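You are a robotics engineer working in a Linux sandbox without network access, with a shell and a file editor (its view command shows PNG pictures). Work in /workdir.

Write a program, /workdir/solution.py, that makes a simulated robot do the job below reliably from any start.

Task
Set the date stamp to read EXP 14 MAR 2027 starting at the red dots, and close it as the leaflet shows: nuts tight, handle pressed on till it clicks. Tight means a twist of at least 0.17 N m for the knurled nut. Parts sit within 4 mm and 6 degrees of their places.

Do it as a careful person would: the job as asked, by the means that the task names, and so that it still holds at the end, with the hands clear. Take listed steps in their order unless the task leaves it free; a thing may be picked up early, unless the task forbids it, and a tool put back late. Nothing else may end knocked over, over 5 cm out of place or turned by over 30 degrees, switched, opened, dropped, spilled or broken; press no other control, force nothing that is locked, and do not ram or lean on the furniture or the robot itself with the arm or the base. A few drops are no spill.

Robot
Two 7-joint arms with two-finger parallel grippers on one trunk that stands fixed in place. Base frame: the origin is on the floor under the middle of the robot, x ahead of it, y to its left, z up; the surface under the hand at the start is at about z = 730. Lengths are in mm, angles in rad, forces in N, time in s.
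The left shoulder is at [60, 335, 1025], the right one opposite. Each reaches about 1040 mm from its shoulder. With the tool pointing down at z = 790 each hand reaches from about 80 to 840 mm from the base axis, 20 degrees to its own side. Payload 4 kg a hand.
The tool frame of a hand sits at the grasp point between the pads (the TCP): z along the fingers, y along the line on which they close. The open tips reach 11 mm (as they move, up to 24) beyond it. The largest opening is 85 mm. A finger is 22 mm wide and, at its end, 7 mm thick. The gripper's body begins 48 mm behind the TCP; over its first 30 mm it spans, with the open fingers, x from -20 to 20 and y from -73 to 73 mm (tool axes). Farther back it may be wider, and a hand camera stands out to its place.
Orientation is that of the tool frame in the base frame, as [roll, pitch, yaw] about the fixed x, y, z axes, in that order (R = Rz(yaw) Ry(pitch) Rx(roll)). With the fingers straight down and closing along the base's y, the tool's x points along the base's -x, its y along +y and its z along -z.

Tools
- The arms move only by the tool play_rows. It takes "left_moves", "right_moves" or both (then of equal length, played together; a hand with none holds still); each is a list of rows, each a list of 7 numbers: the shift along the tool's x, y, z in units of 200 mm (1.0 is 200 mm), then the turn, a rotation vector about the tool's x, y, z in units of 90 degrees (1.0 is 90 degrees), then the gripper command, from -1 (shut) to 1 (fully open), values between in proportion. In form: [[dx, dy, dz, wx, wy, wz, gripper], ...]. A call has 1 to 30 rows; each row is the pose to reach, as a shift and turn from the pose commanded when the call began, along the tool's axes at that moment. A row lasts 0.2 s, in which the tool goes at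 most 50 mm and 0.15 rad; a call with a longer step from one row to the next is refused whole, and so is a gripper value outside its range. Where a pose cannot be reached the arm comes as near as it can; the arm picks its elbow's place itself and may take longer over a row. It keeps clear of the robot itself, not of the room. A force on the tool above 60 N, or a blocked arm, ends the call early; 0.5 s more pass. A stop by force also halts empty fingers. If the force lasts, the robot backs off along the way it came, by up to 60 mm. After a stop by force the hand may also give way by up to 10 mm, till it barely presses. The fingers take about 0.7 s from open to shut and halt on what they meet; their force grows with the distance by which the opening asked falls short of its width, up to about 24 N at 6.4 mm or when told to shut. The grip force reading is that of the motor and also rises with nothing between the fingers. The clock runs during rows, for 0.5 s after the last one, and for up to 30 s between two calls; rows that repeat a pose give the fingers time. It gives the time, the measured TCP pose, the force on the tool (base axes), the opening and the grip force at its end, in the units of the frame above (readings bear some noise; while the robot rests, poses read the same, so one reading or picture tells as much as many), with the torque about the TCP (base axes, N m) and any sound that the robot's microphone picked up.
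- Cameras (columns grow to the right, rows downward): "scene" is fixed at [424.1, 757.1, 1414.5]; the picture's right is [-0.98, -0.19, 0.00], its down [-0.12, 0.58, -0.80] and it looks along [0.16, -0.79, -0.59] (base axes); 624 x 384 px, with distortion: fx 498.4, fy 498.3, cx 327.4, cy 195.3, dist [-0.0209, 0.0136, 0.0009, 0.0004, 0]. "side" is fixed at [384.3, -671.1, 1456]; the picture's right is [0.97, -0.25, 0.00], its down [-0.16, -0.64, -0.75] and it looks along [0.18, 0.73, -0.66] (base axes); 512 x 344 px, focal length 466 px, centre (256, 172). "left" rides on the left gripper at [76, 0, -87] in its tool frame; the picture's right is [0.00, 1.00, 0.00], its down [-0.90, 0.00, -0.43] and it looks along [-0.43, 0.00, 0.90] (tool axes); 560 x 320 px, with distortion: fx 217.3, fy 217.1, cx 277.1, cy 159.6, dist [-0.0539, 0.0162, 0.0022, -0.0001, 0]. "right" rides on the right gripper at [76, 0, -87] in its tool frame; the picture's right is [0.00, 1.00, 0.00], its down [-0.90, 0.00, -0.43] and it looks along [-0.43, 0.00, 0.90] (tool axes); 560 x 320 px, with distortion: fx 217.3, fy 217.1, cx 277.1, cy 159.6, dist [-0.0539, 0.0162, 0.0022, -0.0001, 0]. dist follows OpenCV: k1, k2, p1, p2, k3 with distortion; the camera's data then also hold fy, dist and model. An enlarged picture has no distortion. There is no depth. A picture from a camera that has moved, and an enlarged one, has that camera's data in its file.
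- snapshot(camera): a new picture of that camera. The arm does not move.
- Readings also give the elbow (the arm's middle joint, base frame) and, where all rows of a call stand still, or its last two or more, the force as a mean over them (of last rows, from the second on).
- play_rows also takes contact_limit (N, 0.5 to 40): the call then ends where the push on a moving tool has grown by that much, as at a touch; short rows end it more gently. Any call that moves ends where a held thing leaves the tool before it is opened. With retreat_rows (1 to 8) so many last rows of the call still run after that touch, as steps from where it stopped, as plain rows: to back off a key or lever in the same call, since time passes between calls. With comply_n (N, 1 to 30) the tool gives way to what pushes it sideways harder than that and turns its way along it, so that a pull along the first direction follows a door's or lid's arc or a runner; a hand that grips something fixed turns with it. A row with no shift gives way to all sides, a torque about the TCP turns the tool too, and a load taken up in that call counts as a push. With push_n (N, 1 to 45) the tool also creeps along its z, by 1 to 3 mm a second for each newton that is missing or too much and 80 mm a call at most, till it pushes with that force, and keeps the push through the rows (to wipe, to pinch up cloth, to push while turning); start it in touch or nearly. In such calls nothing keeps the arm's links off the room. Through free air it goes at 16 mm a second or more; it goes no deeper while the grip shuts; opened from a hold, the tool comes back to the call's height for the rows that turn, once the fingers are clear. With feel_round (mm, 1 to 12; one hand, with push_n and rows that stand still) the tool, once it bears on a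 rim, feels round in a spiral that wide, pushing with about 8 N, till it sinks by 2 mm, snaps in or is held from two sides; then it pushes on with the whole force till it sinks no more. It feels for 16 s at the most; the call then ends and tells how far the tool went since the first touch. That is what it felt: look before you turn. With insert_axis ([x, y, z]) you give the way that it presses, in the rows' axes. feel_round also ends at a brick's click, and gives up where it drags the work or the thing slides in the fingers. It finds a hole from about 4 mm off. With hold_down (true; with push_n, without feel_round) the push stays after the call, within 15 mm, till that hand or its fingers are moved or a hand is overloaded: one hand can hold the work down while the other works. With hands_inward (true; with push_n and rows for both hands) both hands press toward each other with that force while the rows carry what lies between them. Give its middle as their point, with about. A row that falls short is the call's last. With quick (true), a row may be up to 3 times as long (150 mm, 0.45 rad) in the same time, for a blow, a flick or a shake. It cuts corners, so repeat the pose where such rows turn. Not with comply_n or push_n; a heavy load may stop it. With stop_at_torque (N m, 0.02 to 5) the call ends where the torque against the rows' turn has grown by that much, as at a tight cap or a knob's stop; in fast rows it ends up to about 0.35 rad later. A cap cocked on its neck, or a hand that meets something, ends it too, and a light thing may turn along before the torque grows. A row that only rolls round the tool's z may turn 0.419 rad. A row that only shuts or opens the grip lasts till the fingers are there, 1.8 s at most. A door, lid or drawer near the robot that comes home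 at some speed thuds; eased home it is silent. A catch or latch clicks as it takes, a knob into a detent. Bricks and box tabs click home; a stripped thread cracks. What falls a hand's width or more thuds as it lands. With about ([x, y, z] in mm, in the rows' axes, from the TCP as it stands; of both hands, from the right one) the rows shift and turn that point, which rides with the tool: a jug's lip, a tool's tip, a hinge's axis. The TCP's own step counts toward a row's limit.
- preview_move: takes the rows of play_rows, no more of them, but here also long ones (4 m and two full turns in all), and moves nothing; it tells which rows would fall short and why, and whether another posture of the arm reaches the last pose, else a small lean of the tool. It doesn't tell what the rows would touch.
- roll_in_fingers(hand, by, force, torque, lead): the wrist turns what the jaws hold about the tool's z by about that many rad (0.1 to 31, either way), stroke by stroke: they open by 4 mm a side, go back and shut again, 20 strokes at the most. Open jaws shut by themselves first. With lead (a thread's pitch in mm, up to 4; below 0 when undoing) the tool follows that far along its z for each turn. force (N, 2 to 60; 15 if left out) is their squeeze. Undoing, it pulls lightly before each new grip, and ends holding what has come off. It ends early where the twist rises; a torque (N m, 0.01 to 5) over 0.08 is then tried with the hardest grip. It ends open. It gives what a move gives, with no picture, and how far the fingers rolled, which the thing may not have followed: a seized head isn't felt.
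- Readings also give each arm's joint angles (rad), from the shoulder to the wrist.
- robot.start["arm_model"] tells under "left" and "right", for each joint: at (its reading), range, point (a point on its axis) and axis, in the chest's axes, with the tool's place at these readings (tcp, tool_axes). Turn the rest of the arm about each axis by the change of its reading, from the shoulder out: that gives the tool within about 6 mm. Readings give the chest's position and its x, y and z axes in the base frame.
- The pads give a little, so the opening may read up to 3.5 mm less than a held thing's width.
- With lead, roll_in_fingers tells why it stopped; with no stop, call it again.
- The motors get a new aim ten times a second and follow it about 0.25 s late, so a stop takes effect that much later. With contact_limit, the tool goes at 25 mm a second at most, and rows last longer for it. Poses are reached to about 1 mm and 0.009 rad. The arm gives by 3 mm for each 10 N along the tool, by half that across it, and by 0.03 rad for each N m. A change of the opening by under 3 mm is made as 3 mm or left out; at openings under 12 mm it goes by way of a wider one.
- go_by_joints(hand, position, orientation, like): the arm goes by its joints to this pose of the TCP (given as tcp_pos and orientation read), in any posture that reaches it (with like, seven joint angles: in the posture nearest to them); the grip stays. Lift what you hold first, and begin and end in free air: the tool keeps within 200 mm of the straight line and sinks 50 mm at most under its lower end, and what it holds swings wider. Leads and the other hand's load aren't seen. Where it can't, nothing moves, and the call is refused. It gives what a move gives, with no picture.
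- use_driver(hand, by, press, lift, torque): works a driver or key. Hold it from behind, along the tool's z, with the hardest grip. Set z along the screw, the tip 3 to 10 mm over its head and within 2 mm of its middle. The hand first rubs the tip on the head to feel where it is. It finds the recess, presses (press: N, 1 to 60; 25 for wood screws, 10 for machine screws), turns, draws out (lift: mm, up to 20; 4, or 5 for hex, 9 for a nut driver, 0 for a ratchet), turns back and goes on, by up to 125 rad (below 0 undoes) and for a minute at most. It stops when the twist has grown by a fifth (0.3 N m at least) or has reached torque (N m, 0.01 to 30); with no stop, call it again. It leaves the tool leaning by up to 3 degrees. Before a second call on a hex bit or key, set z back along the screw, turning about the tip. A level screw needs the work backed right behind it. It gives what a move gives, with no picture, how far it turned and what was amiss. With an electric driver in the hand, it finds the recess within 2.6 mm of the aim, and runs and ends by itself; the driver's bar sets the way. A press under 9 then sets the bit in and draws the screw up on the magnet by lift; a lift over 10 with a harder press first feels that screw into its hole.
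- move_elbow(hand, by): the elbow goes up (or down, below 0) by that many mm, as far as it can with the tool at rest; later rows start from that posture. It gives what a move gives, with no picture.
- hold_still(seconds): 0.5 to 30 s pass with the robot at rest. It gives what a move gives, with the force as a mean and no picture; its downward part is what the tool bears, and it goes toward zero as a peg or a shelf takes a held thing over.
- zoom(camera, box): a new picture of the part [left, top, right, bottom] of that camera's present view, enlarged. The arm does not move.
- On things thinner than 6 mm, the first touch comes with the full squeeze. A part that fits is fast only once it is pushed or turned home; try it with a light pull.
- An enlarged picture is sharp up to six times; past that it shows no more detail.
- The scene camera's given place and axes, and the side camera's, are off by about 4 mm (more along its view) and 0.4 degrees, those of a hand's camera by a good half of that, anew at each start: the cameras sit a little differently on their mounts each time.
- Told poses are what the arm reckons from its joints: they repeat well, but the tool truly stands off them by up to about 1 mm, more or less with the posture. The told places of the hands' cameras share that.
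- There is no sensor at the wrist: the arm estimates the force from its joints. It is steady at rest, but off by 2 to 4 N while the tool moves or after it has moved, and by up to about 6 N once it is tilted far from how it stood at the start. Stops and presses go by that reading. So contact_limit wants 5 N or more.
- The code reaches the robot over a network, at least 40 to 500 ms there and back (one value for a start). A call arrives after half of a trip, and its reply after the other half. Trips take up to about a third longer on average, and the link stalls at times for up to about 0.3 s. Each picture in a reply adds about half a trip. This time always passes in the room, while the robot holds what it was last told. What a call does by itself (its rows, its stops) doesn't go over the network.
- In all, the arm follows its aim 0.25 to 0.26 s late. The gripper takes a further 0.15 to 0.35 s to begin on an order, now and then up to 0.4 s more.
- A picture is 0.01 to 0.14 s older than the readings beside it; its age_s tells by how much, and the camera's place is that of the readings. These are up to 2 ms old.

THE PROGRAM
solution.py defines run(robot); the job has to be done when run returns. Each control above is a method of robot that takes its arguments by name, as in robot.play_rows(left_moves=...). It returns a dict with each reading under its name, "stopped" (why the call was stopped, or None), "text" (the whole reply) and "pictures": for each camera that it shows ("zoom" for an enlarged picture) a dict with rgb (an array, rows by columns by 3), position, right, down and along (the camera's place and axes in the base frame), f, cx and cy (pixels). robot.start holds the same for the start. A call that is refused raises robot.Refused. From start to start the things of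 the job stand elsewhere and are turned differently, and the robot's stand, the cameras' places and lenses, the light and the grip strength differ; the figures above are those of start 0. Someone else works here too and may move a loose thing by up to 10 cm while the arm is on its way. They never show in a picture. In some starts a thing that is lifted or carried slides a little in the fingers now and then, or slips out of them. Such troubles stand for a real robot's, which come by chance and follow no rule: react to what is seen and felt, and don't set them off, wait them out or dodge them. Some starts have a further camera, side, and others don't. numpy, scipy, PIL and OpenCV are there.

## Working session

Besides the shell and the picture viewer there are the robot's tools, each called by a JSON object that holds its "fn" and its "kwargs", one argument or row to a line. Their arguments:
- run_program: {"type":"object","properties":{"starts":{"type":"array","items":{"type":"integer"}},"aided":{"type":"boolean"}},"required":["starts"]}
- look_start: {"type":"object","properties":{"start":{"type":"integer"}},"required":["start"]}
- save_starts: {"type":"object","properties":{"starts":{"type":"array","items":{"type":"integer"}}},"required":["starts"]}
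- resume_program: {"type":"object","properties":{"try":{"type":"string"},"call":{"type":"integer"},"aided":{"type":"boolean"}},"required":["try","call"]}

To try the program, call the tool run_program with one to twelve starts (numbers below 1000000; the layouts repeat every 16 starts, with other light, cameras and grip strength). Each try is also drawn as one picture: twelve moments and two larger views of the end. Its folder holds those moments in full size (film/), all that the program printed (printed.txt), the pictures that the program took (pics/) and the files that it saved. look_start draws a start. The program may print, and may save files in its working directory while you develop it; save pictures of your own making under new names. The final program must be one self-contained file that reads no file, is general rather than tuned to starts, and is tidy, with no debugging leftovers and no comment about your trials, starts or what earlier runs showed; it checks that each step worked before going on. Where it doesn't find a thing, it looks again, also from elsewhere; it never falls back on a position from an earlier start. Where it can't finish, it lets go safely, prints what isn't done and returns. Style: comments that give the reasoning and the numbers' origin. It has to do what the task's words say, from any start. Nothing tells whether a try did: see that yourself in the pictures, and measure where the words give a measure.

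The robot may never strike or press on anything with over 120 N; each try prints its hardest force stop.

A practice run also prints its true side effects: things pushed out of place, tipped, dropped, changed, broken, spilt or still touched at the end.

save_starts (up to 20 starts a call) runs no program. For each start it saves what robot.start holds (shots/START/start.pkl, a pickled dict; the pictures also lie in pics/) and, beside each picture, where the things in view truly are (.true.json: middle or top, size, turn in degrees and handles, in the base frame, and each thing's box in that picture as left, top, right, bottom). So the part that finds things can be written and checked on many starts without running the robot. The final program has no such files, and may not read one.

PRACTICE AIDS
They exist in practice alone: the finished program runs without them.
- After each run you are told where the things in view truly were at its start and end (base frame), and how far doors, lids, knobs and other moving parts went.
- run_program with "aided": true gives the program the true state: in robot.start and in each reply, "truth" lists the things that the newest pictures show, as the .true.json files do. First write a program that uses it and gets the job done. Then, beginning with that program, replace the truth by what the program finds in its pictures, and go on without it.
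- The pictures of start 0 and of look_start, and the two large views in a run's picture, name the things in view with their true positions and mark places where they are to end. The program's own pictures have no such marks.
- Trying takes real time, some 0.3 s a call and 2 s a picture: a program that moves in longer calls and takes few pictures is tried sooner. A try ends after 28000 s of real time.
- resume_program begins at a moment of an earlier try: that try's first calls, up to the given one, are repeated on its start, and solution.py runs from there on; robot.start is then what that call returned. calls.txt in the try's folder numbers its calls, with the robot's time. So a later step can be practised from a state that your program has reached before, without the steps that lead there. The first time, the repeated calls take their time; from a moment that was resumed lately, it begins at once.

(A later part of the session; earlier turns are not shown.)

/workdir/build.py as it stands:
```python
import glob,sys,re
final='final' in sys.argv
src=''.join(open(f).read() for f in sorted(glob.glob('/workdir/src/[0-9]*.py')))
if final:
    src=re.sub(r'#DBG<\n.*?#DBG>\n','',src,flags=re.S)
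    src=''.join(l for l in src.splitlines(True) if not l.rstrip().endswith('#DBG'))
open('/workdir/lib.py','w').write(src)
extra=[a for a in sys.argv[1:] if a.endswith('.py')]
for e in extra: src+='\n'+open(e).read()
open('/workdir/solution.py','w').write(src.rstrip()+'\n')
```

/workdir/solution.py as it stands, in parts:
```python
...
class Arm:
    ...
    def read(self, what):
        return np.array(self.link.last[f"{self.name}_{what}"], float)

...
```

```bash
cd /workdir && cat src/80_handling.py
```

```text
# ---------------------------------------------------------------- taking parts and putting them down

PICK_GAPS = (8, 5.5, 3.5)        # room beside each pad on the way to a part, the most that neighbours allow
LEAVE_GAPS = (4,)
TOUCH = 8.0                      # N; the force reading is off by up to 6 N
NUT_DROP = 7.5                   # in turning a nut over, the pads may meet the board up to this much before it does
SPARES = [BLOCKS[name] for name in ("3", "5", "MAY")]       # not needed, so left where they are


class Handler(Bench):
    """Gets a loose part into the fingers, in a grasp in which it can be fitted."""

    def __init__(self, robot):
        super().__init__(robot)
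        self.lost_at = None           # where a part was last seen before it went missing
        self.misses = []              # the poses at which parts turned out not to be
        self.lay = None               # the way the part in the fingers lay before it was taken

    def doubt(self, thing):
        return sum(gap(thing.pose, t) < 15 for t in self.misses)

    def choose(self, kind):
        """The handiest loose part of a kind, searched for ever more widely if none is known.
        Each miss at a place costs one more search before that place is believed again."""
        first = 0 if self.lost_at is None else 1
        if first:
            self.look_again(kind)
        for search in range(first, 6):
            trusted = [thing for thing in self.things if self.doubt(thing) <= search]
            # a label that is nowhere to be seen must be on a block that has tipped over
            tipped = [thing for thing in trusted if kind.label is not None and thing.kind in TIPPED
                      and thing.kind.half[0] == kind.half[0]]
            known = [thing for thing in trusted if thing.kind is kind
                     or thing in tipped and on_frame(self.frame, at(thing.pose))] or tipped
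            if known:
                return min(known, key=lambda thing: (self.doubt(thing), not on_board(self.frame, at(thing.pose), -5),
                                                     thing.match < 0.4, gap(thing.pose, self.frame)))
            self.survey_board(15 * search - 35)
        raise Trouble(f"no {kind.name} was found")

    def look_again(self, kind):
        """Search round the place where a part went missing and, if it is not on the board there, on the stamp."""
        point, self.lost_at, before = self.lost_at, None, self.things
        place = carry(inv(self.frame), point)[:2]
        self.survey(np.clip(place + [(0, 0), (-70, 60), (-70, -60), (70, -60), (70, 60)], (-330, -200), (330, 110)))
        turned_up = [thing for thing in self.things if (thing.kind is kind or thing.kind in TIPPED) and thing.match > 0.4
                     and all(gap(thing.pose, old.pose) > 8 for old in before)]
        if not turned_up and kind is not PLATE and on_frame(self.frame, point, 40):
            point = carry(self.frame, (np.clip(place[0], -70, 70), 0, 10))
            pictures = [self.go_look(point, 260, yaw=yaw, tilt=tilt).picture(point, 200)
                        for yaw, tilt in ((0, 15), (-60, 40), (60, 40))]
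            stray = find_on_stamp(pictures, self.frame, self.fitted, kind)
            self.link.log("stray", stray and (stray.kind.name, carry(inv(self.frame), at(stray.pose)).round(1), round(np.degrees(lean(stray.pose))), round(stray.match, 2)))  #DBG
            if stray:
                self.things = [thing for thing in self.things if gap(thing.pose, stray.pose) > 20] + [stray]

    def miss(self, thing, why):
        """Strike a part off the list, to be looked for again."""
        self.things = [other for other in self.things if other is not thing]
        self.lost_at = at(thing.pose)
        self.misses.append(thing.pose)
        return Missed(f"the {thing.kind.name} {why}")

    def inspect(self, thing):
        """Look at a part and its neighbours from close by, after each miss from another side.
        Returns the part as it is now."""
        before, size, doubt = thing.pose, thing.kind.half.max(), self.doubt(thing)
        arm = self.go_look(at(before), 180 + 2.5 * size, yaw=(0, 60, -60)[doubt % 3], tilt=25 if doubt else 15)
        picture, on_stamp = arm.picture(at(before), 120 + 1.5 * size), on_frame(self.frame, at(before), 10)
        if not on_stamp:
            near = [new for new in self.take_stock([picture]) if gap(new.pose, before) < 20]
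            if not near:
                raise self.miss(thing, "is not where it was")
            thing = min(near, key=lambda new: gap(new.pose, before))
        if thing.kind is NUT:
            thing.pose = nut_pose(picture, thing.pose, before)
        if thing.kind is WEDGE:
            thing.pose, share = wedge_pose([picture], thing.pose)
            doubt += share < 0.85
        tipped = lean(thing.pose) > 0.2 and thing.kind is not HANDLE
        if on_stamp or doubt or tipped or not on_board(self.frame, at(thing.pose), 20):
            self.look_all_round(thing, picture)
        return thing

    def look_all_round(self, thing, picture):
        """One picture does not tell what a part stands on or how it leans, so take two more from the sides."""
        point, size = at(thing.pose), thing.kind.half.max()
        pictures = [picture] + [self.go_look(point, 140 + 2.5 * size, yaw=yaw, tilt=45).picture(point, 80 + 1.5 * size)
                                for yaw in (-60, 60)]
        if thing.kind is WEDGE:
            thing.pose, _ = wedge_pose(pictures, thing.pose)
        if thing.kind in TIPPED and not on_frame(self.frame, point, 10):
            # from above, a narrow block on its side looks the same as a wide one on its end
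            spot = np.r_[point[:2], floor(self.frame, point)]
            seen = fit_part([(view, view.votes) for view in pictures], TIPPED, [spot]) or thing
            thing.kind, thing.pose = seen.kind, seen.pose
        tips = 0.3 * (lean(thing.pose) > 0.2 and not thing.kind.round)
        sight = unit(at(thing.pose) - at(picture.camera))
        fits = [refit(pictures, thing.kind, shift(*rise * sight / sight[2]) @ thing.pose, (2, 2, 3, tips, tips, 1.5 / size))
                for rise in (0, BOARD - TABLE, TABLE - BOARD)]
        self.link.log("views", *[fit and (at(fit.pose).round(1), round(np.degrees(lean(fit.pose))), round(fit.match, 2)) for fit in fits])  #DBG
        if not any(fits):
            raise self.miss(thing, "does not look the same from other sides")
        thing.pose = max(filter(None, fits), key=lambda fit: fit.match).pose
        # That is good to 4 mm and 12 degrees, so a part that is as near as this to lying flat does lie flat.
        rest = thing.kind.settled(thing.pose)
        flat = level(thing.pose @ inv(rest), floor(self.frame, at(thing.pose))) @ rest
        if abs(flat[2, 3] - thing.pose[2, 3]) < 5 and lean(thing.pose @ inv(rest)) < 0.25:
            seen = refit(pictures, thing.kind, flat, np.multiply(FLAT, (2, 2, 0, 0, 0, 1.5 / size)))
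            thing.pose = seen.pose if seen else flat
            self.link.log("flat", at(thing.pose).round(1))  #DBG

    def fit_for(self, arm, kind, grasp, goal):
        """The tool's pose and opening with which this arm can fit a part in this grasp, or None."""
        return reach_for(arm, kind, grasp, goal, self.obstacles(), LEAVE_GAPS)

    def holds(self, kind, t, *others):
        """The pairs of arm and grasp that suit a part at pose t and, if any are given, at one of the other poses."""
        also = {grasp for other in others for grasp in usable(kind, other)}
        return [(arm, grasp) for grasp in usable(kind, t) if grasp in also or not others for arm in self.by_turn()]

    def ways_to_take(self, thing, holds, t=None):
        """Those of the holds (arm, grasp) in which a part can be taken, where it is or at the pose t,
        each with the tool's pose and the opening."""
        boxes = self.obstacles([thing])
        for arm, grasp in holds:
            reach = reach_for(arm, thing.kind, grasp, thing.pose if t is None else t, boxes, PICK_GAPS)
            if reach:
                yield arm, grasp, *reach

    def spots(self, thing):
        """Free places on the board in front of the frame or beside it. First come those with room all round,
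        within easy reach of both arms and away from the edge, over which a part that slips could roll."""
        places = carry(self.frame, cells((-250, -170, BOARD), (250, 110, BOARD), 20))
        boxes = self.obstacles([thing] if thing.kind is PLATE else [])[2:]
        room = np.min([box.distance(places + 10 * Z) for box in boxes], 0)
        stretch = np.max([np.linalg.norm((places - arm.shoulder)[:, :2], axis=1) for arm in self.arms], 0)
        cost = (6 * np.maximum(0, 65 - room) + np.abs(stretch - 600) + 0.3 * np.linalg.norm(places - at(self.frame), axis=1)
                + sum(35 * ~on_board(self.frame, places, margin) for margin in (50, 70, 90)))
        chosen = []
        for k in np.argsort(cost):
            if room[k] > 38 and all(np.linalg.norm(places[k] - other) > 55 for other in chosen):
                chosen.append(places[k])
        return chosen[:12]

    def places(self, thing, rests, wanted):
        """Poses on free spots of the board, lying in one of the ways rests, from which a part could be taken
        in one of the holds wanted (None: in any)."""
        kind, boxes = thing.kind, self.obstacles([thing])[2:]
        for spot, angle, rest in product(self.spots(thing), range(0, 360, 45), rests):
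            t = shift(*spot) @ turn(Z, heading(self.frame) + rad(angle)) @ rest
            fits = clearance(moved(t, kind.balls), boxes) > 5 and on_board(self.frame, carry(t, kind.balls[:, :3])).all()
            if fits and (wanted is None or any(self.ways_to_take(thing, wanted, t))):
                yield t

    def restage(self, thing, rests, wanted):
        """A way to take a part so that it can be put down at one of those places, and the places; or None."""
        ways = list(islice(self.ways_to_take(thing, self.holds(thing.kind, thing.pose, *rests)), 12))
        places = self.places(thing, rests, wanted) if ways else []
        for t in places:
            for way in ways:
                if way[1] in usable(thing.kind, t) and any(self.ways_to_take(thing, [way[:2]], t)):
                    return way, chain([t], places)
        return None

    def plan(self, thing, fitting):
        """The next move with a part, or None: the way to take it and, unless it can go straight into the stamp,
        places to leave it. fitting: the holds in which it could be fitted; None if its label is not yet known."""
        kind = thing.kind
        if lean(thing.pose) < 0.2:
            way = next(self.ways_to_take(thing, fitting or []), None)
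            return (way, None) if way else self.restage(thing, [kind.upright], fitting)
        # A quarter turn takes a grasp that leans by 45 degrees, so a part on its head goes on its side first.
        turns = [turn(axis, rad(angle)) for axis in (X, Y) for angle in (90, -90)] if lean(thing.pose) > 2.4 else [np.eye(4)]
        rests, lying = [raised(kind.resting(t), NUT_DROP * (kind is NUT)) for t in turns], kind.settled(thing.pose)
        # if the hand cannot lean that way here, the part is first moved as it lies
        return (self.restage(thing, rests, fitting if len(rests) == 1 else None)
                or self.restage(thing, [lying], self.holds(kind, lying, *rests)))

    def make_room(self, thing, fitting):
        """For a part that the fingers cannot get at: a neighbour and the move that takes it out of the way,
        or else the part itself and a move that passes closer to the neighbours."""
        others = [other for other in self.things
                  if other is not thing and other.kind not in SPARES and gap(other.pose, thing.pose) < 130]
        for other in sorted(others, key=lambda other: gap(other.pose, thing.pose)):
            self.things.remove(other)
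            in_the_way = self.plan(thing, fitting)
            self.things.append(other)
            if in_the_way and self.restage(other, [other.kind.settled(other.pose)], None):
                other = self.inspect(other)
                return other, self.restage(other, [other.kind.settled(other.pose)], None)
        self.margin = 0
        move = self.plan(thing, fitting)
        self.margin = MARGIN
        return thing, move

    def clear_place(self, goal):
        """Move the loose part that lies nearest to a place in the stamp; a spare one only if there is no other."""
        near = [thing for thing in self.things if clearance(balls([at(goal)], 70), thing.boxes()) < 0]
        if not near:
            raise Trouble("a place in the stamp is out of reach")
        thing = self.inspect(min(near, key=lambda thing: (thing.kind in SPARES, gap(thing.pose, goal))))
        move = self.restage(thing, [thing.kind.settled(thing.pose)], None)
        if move is None:
            raise self.miss(thing, "is in the way and cannot be moved")
        way, places = move
        self.pick(thing, *way)
        self.put_down(way[0], places)

    def fetch(self, kind, goal):
        """Take a part of this kind so that it can be fitted at the pose goal. Returns the arm."""
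        fitting = [(arm, grasp) for arm, grasp in self.holds(kind, goal) if grasp.fits and self.fit_for(arm, kind, grasp, goal)]
        if not fitting:
            self.clear_place(goal)
            raise Missed(f"something lay in the way of fitting the {kind.name}")
        for _ in range(6):
            thing = self.inspect(self.choose(kind))
            if thing.kind is kind or thing.kind in TIPPED:
                wanted = fitting if thing.kind is kind else None
                move = self.plan(thing, wanted)
                if move is None:
                    thing, move = self.make_room(thing, wanted)
                if move is None:
                    self.unbar()
                    raise self.miss(thing, "cannot be taken where it is")
                way, places = move
                self.pick(thing, *way)
                if places is None:
                    return way[0]
                self.put_down(way[0], places)
        raise Missed(f"the {kind.name} could not be got into the right grasp")

    def close_up(self, arm, kind, t):
        picture = arm.picture(at(t), max(70, 1.4 * kind.half[0]))
        if kind is PLATE:         # its faint edges cannot be made out against the stamp
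            picture.free &= ~picture.outline(stamp_frame(self.frame) + [box for thing in self.fitted for box in thing.boxes()], 3)
        return picture

    def see_standing(self, arm, thing):
        """A loose part as this hand's camera sees it, or None. Under 30 degrees above the board,
        a view tells the part's height but hardly its distance."""
        sight, spin = unit(at(thing.pose) - at(arm.camera())), 1 / thing.kind.half.max()
        across = unit(np.cross(sight, Z))
        spread = (2, 2, 0, 0, 0, spin) if sight[2] < -0.5 else (2, 0, 1.5, 0, 0, spin)
        return refit([self.close_up(arm, thing.kind, thing.pose)], thing.kind, thing.pose, spread,
                     np.c_[across, np.cross(Z, across), Z])

    def pick(self, thing, arm, grasp, tool, opening):
        """Take a part. It is looked at before each move towards it, since someone may shift it."""
        kind = thing.kind
        self.link.log("pick", kind.name, arm.name, at(thing.pose).round(1), at(tool).round(1), np.degrees([heading(tool), tool_lean(tool)]).round(), opening, (six(grasp.pose)[:3]).round(1), round(grasp.merit, 2))  #DBG
        arm.set_fingers(opening)
        self.travel(arm, hover(tool))
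        for down in (False, True):
            seen = self.see_standing(arm, thing)
            self.link.log("seen", seen and ((at(seen.pose) - at(thing.pose)).round(2), round(np.degrees(six(seen.pose @ inv(thing.pose))[5]), 2), round(seen.match, 2)))  #DBG
            if seen is None or gap(seen.pose, thing.pose) > (3.5 if down else 7):
                arm.barred.append(tool)       # should it only be hard to see from here, come another way next time
                raise self.miss(thing, "has moved")
            # a round part's turn does not matter
            spin = inv(seen.pose) @ pose(thing.pose[:3, :3], at(seen.pose)) if kind.round and on_end(thing.pose) else np.eye(4)
            tool, thing.pose = seen.pose @ spin @ inv(thing.pose) @ tool, seen.pose @ spin
            if not down:
                arm.steer(backed(tool, 20), 15)
                if arm.steer(tool, 5, contact_limit=TOUCH)["stopped"]:
                    if gap(tool, arm.now) > 3.5:
                        raise self.miss(thing, "cannot be reached: the fingers touch something")
                    # the table is a little higher than reckoned, and the part with it
                    rise = arm.now[2, 3] + 1 - tool[2, 3]
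                    tool, thing.pose = raised(tool, rise), raised(thing.pose, rise)
                    arm.slide(Z)
        if gap(tool, arm.now) > 1:
            arm.steer(tool)
        if abs(arm.set_fingers(0) - grasp.width) > 4:
            arm.set_fingers(opening)
            raise self.miss(thing, "is not between the pads as it should be")
        self.things.remove(thing)
        # the pads centre the part between them and square it up
        off = carry(inv(arm.now), at(tool)) * (1, 0, 1)
        arm.held, arm.grasp = Thing(kind, shift(*off) @ inv(grasp.pose)), grasp
        self.lay = kind.settled(thing.pose)
        self.close_up(arm, kind, thing.pose)  #DBG
        arm.slide(LIFT * Z, 12)

    def see_held(self, arm):
        """Measure where the part is between the pads. Returns whether it still sits about as it was taken."""
        kind, tool = arm.held.kind, arm.now
        taken, axes = tool @ arm.held.pose, np.c_[unit(np.cross(tool[:3, 1], Z)), tool[:3, 1], Z]
        seen = refit([self.close_up(arm, kind, taken)], kind, taken, (2, 0.5, 0, 0, 0, 0.03 if kind is PLATE else 0), axes)
        self.link.log("held", seen and (((at(seen.pose) - at(taken)) @ axes).round(2), np.degrees(six(seen.pose @ inv(taken))[3:] @ axes).round(2), round(seen.match, 2)))  #DBG
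        if seen:
            arm.held.pose = inv(tool) @ seen.pose
        return seen is not None and gap(seen.pose, taken) < 4

    def put_down(self, arm, places):
        """Put the held part down at the first of these poses that the arm can get to and that is free."""
        kind, occupied = arm.held.kind, []
        for place in places:
            suits = arm.grasp in usable(kind, place) and all(gap(place, other) > 30 for other in occupied)
            reach = suits and reach_for(arm, kind, arm.grasp, place, self.obstacles(), PICK_GAPS)
            if not reach:
                continue
            tool, opening = reach
            self.link.log("put", at(place).round(1), np.degrees([heading(tool), tool_lean(tool)]).round())  #DBG
            try:
                self.travel(arm, raised(tool, LIFT))
            except Blocked:
                continue
            place = tool @ inv(arm.grasp.pose)
            if lean(place) < 0.2:         # a lying part is seen at too flat an angle to tell how it has slid
                self.see_held(arm)
                tool = place @ inv(arm.held.pose)
            if arm.steer(raised(tool, -4 - NUT_DROP * (kind is NUT)), 4, contact_limit=TOUCH)["stopped"]:
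                if arm.now[2, 3] > tool[2, 3] + 12:      # more than it can have slid: something lies there
                    occupied.append(place)
                    arm.slide((arm.aloft - arm.now[2, 3]) * Z)
                    continue
                arm.slide(0.5 * Z)
            self.things.append(Thing(kind, place))
            return self.let_go(arm, opening)
        raise Trouble(f"there is no place to put the {kind.name} down")

    def let_go(self, arm, opening):
        arm.held = None
        arm.set_fingers(opening)
        arm.play([backed(arm.order, 8), backed(arm.order, 20), hover(arm.order)])

    def back_off(self):
        """After a miss: get the hand up, and empty. A part that it still holds is put down, to be taken anew."""
        arm = self.active
        if arm is None:
            return
        if arm.held and not arm.holding:
            self.lost_at, arm.held = carry(arm.now, at(arm.held.pose)), None
        if arm.aloft > arm.now[2, 3] + 2:
            arm.slide((arm.aloft - arm.now[2, 3]) * Z, 10)
        if arm.held:
            kind = arm.held.kind
            self.put_down(arm, self.places(arm.held, [kind.upright, self.lay], None))
```

```bash
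cd /workdir && cat src/90_job.py
```

```text
# ---------------------------------------------------------------- the job

TEXT = ["EXP", "1", "4", "MAR", "2", "0", "2", "7"]
PLATE_TOP = TYPE_TOP + 10
PITCH = 1.0                      # of the studs' thread; a nut takes about 6.5 turns from its start to the plate
SNUG, TIGHT = 0.2, 0.45           # N m. A weak grip slips at about 0.35, so only the first is sure to be felt.
TURN = 2 * np.pi


def round_about(step, far):
    """Sideways offsets to try at a hole: a honeycomb, from its middle outwards."""
    points = [step * (i * X + j * carry(turn(Z, np.pi / 3), X)) for i, j in product(range(-4, 5), repeat=2)]
    return sorted((point for point in points if np.linalg.norm(point) < far), key=np.linalg.norm)


class Job(Handler):
    """The leaflet's steps."""

    def __init__(self, robot):
        super().__init__(robot)
        self.turned = dict.fromkeys(STUDS, 0.0)       # how far the nut on each stud has been turned
        self.target = None                            # the part of this step, as it is to sit in the stamp

    def see_frame(self, arm, point):
        """How far the frame is off its reckoned pose round a point, to this camera in this posture.
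        That takes in the frame's play in its cradle and the errors of arm and camera, about 1 mm each."""
        things = [thing for thing in self.fitted if thing.kind is not PLATE]
        things += [Thing(arm.held.kind, arm.now @ arm.held.pose)] if arm.held else []
        frame, share = fit_edges([arm.picture(point, 130)], FRAME_EDGES, self.frame, (1, 1, 0, 0, 0, 0.003),
                                 (2.5, 1.5, 1, 0.8), hiders=[box for thing in things for box in thing.boxes()])
        self.link.log("local", (carry(frame @ inv(self.frame), point) - point).round(2), round(share, 2))  #DBG
        return frame @ inv(self.frame) if share > 0.42 else np.eye(4)

    def line_up(self, kind, place):
        """Fetch a part and bring it over its place (in the frame's axes). Part and frame are measured from
        the same pose, so that the camera's errors cancel. Returns the arm, the tool's pose that puts the
        part there, and the opening to leave it."""
        goal = self.frame @ shift(*place)
        arm = self.fetch(kind, goal)
        reach = self.fit_for(arm, kind, arm.grasp, goal)
        if reach is None:
            raise Missed(f"something is now in the way of fitting the {kind.name}")
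        tool, opening = reach
        self.target = Thing(kind, tool @ inv(arm.grasp.pose))
        self.travel(arm, raised(tool, LIFT))
        if not self.see_held(arm):
            raise Missed(f"the {kind.name} has slid in the fingers")
        return arm, self.see_frame(arm, at(goal)) @ self.target.pose @ inv(arm.held.pose), opening

    def lower(self, arm, tool, heights, entered, good, offsets):
        """Lower the held part towards the tool pose till it touches, taking aim anew at each of the heights.
        Under the height entered its place guides it, so after a touch there it goes on down from where it is.
        Where it sticks higher than good, lift it a little and try the next of the offsets (frame's axes)."""
        for offset in offsets:
            aim = shift(*self.frame[:3, :3] @ offset) @ tool
            for height in heights:
                if arm.steer(raised(aim, height), 6, contact_limit=TOUCH)["stopped"]:
                    break
            else:
                arm.steer(raised(aim, -1.5), 3, contact_limit=TOUCH)
            before, proud = np.inf, arm.now[2, 3] - tool[2, 3]
            self.link.log("seat", (inv(self.frame)[:3, :3] @ (at(arm.now) - at(aim))).round(2), np.round(offset, 1))  #DBG
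            while 2.5 < proud < min(entered, before - 0.7):
                arm.slide(-(proud + 1.5) * Z, 3, contact_limit=TOUCH)
                before, proud = proud, arm.now[2, 3] - tool[2, 3]
                self.link.log("follow", round(proud, 1))  #DBG
            if proud < good:
                return
            arm.slide(6 * Z)
            heights = [proud + 2.5] + [height for height in heights if height < proud]
        raise Missed(f"the {arm.held.kind.name} does not go into its place")

    def leave(self, arm, opening):
        self.let_go(arm, opening)
        self.fitted.append(self.target)

    def not_fitted(self, why):
        """Strike the part last left off the list of those fitted, to be looked for."""
        thing = self.fitted.pop()
        self.lost_at = at(thing.pose)
        return Missed(f"the {thing.kind.name} {why}")

    def leave_in_slot(self, arm, tool, opening):
        """Let go of a part and see that it sits where the tool pose was to put it. The touch has told its height."""
        kind, goal = arm.held.kind, tool @ arm.held.pose
        self.leave(arm, opening)
        seen = refit([self.close_up(arm, kind, goal)], kind, goal, (2, 0.5, 0, 0, 0, 0), self.frame[:3, :3])
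        self.link.log("check", seen and ((inv(self.frame)[:3, :3] @ (at(seen.pose) - at(goal))).round(2), round(seen.match, 2)))  #DBG
        if seen is None or gap(seen.pose, goal) > 4:
            raise self.not_fitted("does not sit in its place")

    def set_block(self, kind, x):
        """Lower a block into the slot 3.5 mm short of its place, then slide it up to its neighbour.
        Its foot has only 0.5 mm to spare between the ledges, and stops 4.5 mm too high on them."""
        arm, tool, opening = self.line_up(kind, (x, 0, TYPE_TOP - 16.5))
        self.lower(arm, tool, (34, 22, 14.5, 7.5), 0, 3,
                   [(3.5, y, 0) for y in (0, 0.5, -0.5)] + [(6, y, 0) for y in (0, 1, -1, 1.6, -1.6)])
        along = self.frame[:3, 0]
        arm.slide(0.8 * Z + ((at(tool) - at(arm.now)) @ along - 1.2) * along, 2, contact_limit=TOUCH)
        self.link.log("slid", (inv(self.frame)[:3, :3] @ (at(arm.now) - at(tool))).round(2))  #DBG
        self.leave_in_slot(arm, tool, opening)

    def set_wedge(self, x):
        """Its tapered foot finds the gap along the slot. Across it there is 0.9 mm to spare, and a miss
        stops 13 mm too high, on the frame."""
        arm, tool, opening = self.line_up(WEDGE, (x, 0, TYPE_TOP - 14))
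        self.lower(arm, tool, (31, 24, 17, 14.5), 11.5, 2.5,
                   [(dx, dy, 0) for dx in (0, 1.5, -1.5) for dy in (0, -0.9, 0.9, -1.7, 1.7)])
        arm.slide(0.3 * Z)
        self.leave_in_slot(arm, tool, opening)

    def set_plate(self):
        """Its holes pass the studs' thin tips easily, but have only 0.7 mm to spare from 10.5 mm above its place."""
        arm, tool, opening = self.line_up(PLATE, (0, 0, TYPE_TOP + 5))
        self.lower(arm, tool, (36, 26, 19, 13), 9, 2.5, round_about(0.9, 2.5))
        self.leave(arm, opening)

    def set_nut(self, x):
        """Lower a nut over the stud's plain tip (16 mm above its place) to the thread's start (6.5 mm), and run it
        most of the way down. Once over the tip it is not lifted again: it could bind and take the frame along."""
        if self.target not in self.fitted:
            arm, tool, opening = self.line_up(NUT, (x, 0, PLATE_TOP + 6.5))
            self.lower(arm, tool, (30, 23, 18), 14.7, 14.7, round_about(1.2, 3.3))
            self.leave(arm, opening)
        self.screw(x, 5, SNUG)

    def go_over(self, place, opening):
        """Bring a hand over a place (frame's axes), as upright as its reach allows.
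        Returns the arm and the tool's pose with the fingertips at that place."""
        point = carry(self.frame, place)
        for tilt, arm in product((0, 2, 3, 4, 8, 12), self.by_turn()):
            away = np.degrees(np.arctan2(*(point - arm.shoulder)[1::-1]))
            tool = backed(shift(*point) @ aimed(away + 180, tilt), fingertip(opening))
            if arm.posture(tool) is not None and arm.posture(raised(tool, 25)) is not None:
                self.travel(arm, raised(tool, 25))
                arm.set_fingers(opening)
                self.link.log("over", arm.name, place, tilt)  #DBG
                return arm, self.see_frame(arm, point) @ tool
        raise Trouble("the stamp is out of reach")

    def screw(self, x, most, torque):
        """Turn the nut on a stud till it has made most turns in all or takes this torque; returns whether it does.
        With their tips 4 mm over the plate the pads cover the nut all its way down."""
        arm, tool = self.go_over((x, 0, PLATE_TOP + 4), 34)
        tips, stops = carry(tool, fingertip(34) * Z), 0
        # noise can look like a twist, so a stop counts only if the fingers are stopped again at once
        while stops < 2 and self.turned[x] < most * TURN - 0.2:
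            aim = shift(*tips - carry(arm.now, fingertip(34) * Z)) @ arm.now
            if gap(aim, arm.now) > 1 and arm.steer(aim, 5, contact_limit=TOUCH)["stopped"]:
                rolled, why = 0, "the fingers do not get round it"
            else:
                rolled, why = arm.roll(min(2 * TURN, most * TURN - self.turned[x]), torque, PITCH)
            self.turned[x] += rolled
            self.link.log("rolled", x, torque, rolled, round(self.turned[x] / TURN, 2), why[:60])  #DBG
            if why and not re.search("twist|too hard", why):
                raise Missed(f"a nut cannot be turned: {why}") if self.turned[x] else self.not_fitted("is not on its stud")
            stops = 0 if not why else stops + 1 if rolled < 1.5 else 1
        arm.slide(25 * Z, 10)
        if stops == 2 and self.turned[x] < 4 * TURN:
            raise Missed("a nut sticks before it has reached the plate")
        return stops == 2

    def tighten(self):
        """Tighten the nuts by turns, as one nut drawn down alone would lever the plate up at the other:
        first till each takes more than the 0.17 N m asked for, then as much harder as the grip allows."""
        for x in STUDS[::-1]:
            if not self.screw(x, max(11, self.turned[x] / TURN + 1), SNUG):
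                raise Trouble("a nut does not come tight")
        for x in STUDS[::-1]:
            self.screw(x, self.turned[x] / TURN + 1.25, TIGHT)

    def set_handle(self):
        """Lower the handle over the pin (16 mm above its place) till it rests, 1.4 mm short of home. Then press
        on its top with the shut fingers, ever harder till it clicks; push fits take up to 45 N."""
        if self.target not in self.fitted:
            arm, tool, opening = self.line_up(HANDLE, (0, 0, PLATE_TOP + 34.5))
            self.link.sounds = []
            self.lower(arm, tool, (30, 24, 19), 14, 10, round_about(1.2, 3.3))
            self.leave(arm, opening)
        arm, tool = self.go_over((0, 0, PLATE_TOP + 69), 0)
        arm.steer(raised(tool, 14), contact_limit=TOUCH)
        # the arm gives, so its aim has to lie well under the top for a touch to be felt
        if not arm.steer(raised(tool, -12), 2, contact_limit=TOUCH)["stopped"]:
            raise self.not_fitted("does not stand on the pin")
        for force in (15, 25, 35, 45):
            if not self.clicked():
                arm.play([arm.order] * 8, push_n=force)
                self.link.log("pressed", force, round(arm.now[2, 3] - tool[2, 3], 1))  #DBG
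        arm.slide(30 * Z, 10)
        if not self.clicked():
            raise Missed("the handle did not click")

    def clicked(self):
        return any("snap" in sound or "click" in sound for sound in self.link.sounds)

    def look_round(self):
        self.find_frame()
        self.survey_board()

    def steps(self):
        """What is to be done, in the leaflet's order."""
        steps, end = [("finding the parts", self.look_round)], -SLOT_END + 0.3
        for name in TEXT:
            half = BLOCKS[name].half[0]
            steps.append((f"the block {name}", partial(self.set_block, BLOCKS[name], end + half)))
            end += 2 * half
        steps += [("the wedge", partial(self.set_wedge, (end + SLOT_END) / 2)), ("the plate", self.set_plate)]
        steps += [(f"the {which} nut", partial(self.set_nut, x)) for which, x in zip(("first", "second"), STUDS)]
        return steps + [("tightening the nuts", self.tighten), ("the handle", self.set_handle)]

    def attempt(self, step):
        """Do a step, backing off and starting it afresh after each miss."""
        self.misses, self.target = [], None
        self.unbar()
        for tries in range(10):
            try:
                if tries:
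                    self.back_off()
                return step()
            except (Missed, self.link.robot.Refused) as miss:
                print(f"Setback: {miss}.")
                self.link.log("MISSED", miss)  #DBG
        raise Trouble("ten tries did not do it")

    def stand_clear(self):
        """Put down what is held and take the hand at work away."""
        with suppress(Trouble, self.link.robot.Refused):
            self.back_off()
        with suppress(Trouble, self.link.robot.Refused):
            if self.active:
                self.park(self.active)
#DBG<

    def checkpoint(self, done):
        import pickle
        robot, logf = self.link.robot, self.link.logf
        self.link.robot = self.link.logf = None
        names = {id(k): n for n, k in KINDS.items()}
        state = dict(done=done, turned=self.turned, calls=self.link.calls, frame=self.frame, active=self.active and self.active.name,
                     arms=[{k: v for k, v in vars(a).items() if k not in ("link", "held", "grasp")} for a in self.arms],
                     things=[(names[id(t.kind)], t.pose) for t in self.things], fitted=[(names[id(t.kind)], t.pose) for t in self.fitted])
        pickle.dump(state, open(f"ck{done:02d}.pkl", "wb"))
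        self.link.robot, self.link.logf = robot, logf
        self.link.log(f"== done {done} at call {self.link.calls}")


KINDS = {**BLOCKS, "t14": TIPPED[0], "t28": TIPPED[1], "wedge": WEDGE, "nut": NUT, "handle": HANDLE, "plate": PLATE}


def restore(robot, file=None):
    import pickle, glob
    if file is None:      # the checkpoint whose hands stand where the robot's do
        def far(f):
            s = pickle.load(open(f, "rb"))
            return sum(np.linalg.norm(at(a["order"]) - robot.start[a["name"] + "_tcp_pos"]) for a in s["arms"])
        file = min([f for r in open("/workdir/resume.txt").read().split() for f in glob.glob(f"/workdir/runs/{r}/ck*.pkl")], key=far)
    s = pickle.load(open(file, "rb"))
    job = Job.__new__(Job)
    job.link = Link(robot)
    job.link.calls = s["calls"]
    job.arms = []
    for a in s["arms"]:
        arm = Arm.__new__(Arm)
        vars(arm).update(dict(aloft=0), **a)
        vars(arm).update(barred=[], link=job.link, held=None, grasp=None)
        job.arms.append(arm)
    job.frame, job.lost_at, job.misses, job.margin, job.lay = s["frame"], None, [], MARGIN, None
    job.turned = s.get("turned", dict.fromkeys(STUDS, 0.0))
    job.active = next((a for a in job.arms if a.name == s["active"]), None)
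    job.things, job.fitted = ([Thing(KINDS[n], t) for n, t in s[k]] for k in ("things", "fitted"))
    job.link.log("restored", file)
    return job, s["done"]
#DBG>


def run(robot):
    job = Job(robot)
    steps = job.steps()
#DBG<
    total = len(steps)
    if robot.start["clock"] > 0:
        job, done = restore(robot)
        steps = job.steps()[done + 1:]
#DBG>
    try:
        while steps:
            job.attempt(steps[0][1])
            steps.pop(0)
            job.checkpoint(total - len(steps) - 1)  #DBG
        print("The stamp is set to EXP 14 MAR 2027 and closed.")
    except Trouble as trouble:
        print(f"Stopped: {trouble}. Not done: {', '.join(name for name, _ in steps)}.")
    job.stand_clear()
```

```bash
cd /workdir && python3 build.py && rm -rf src_035 && cp -r src src_035 && python3 -c "import ast;ast.parse(open('solution.py').read())"
```

```text
(no output)
```

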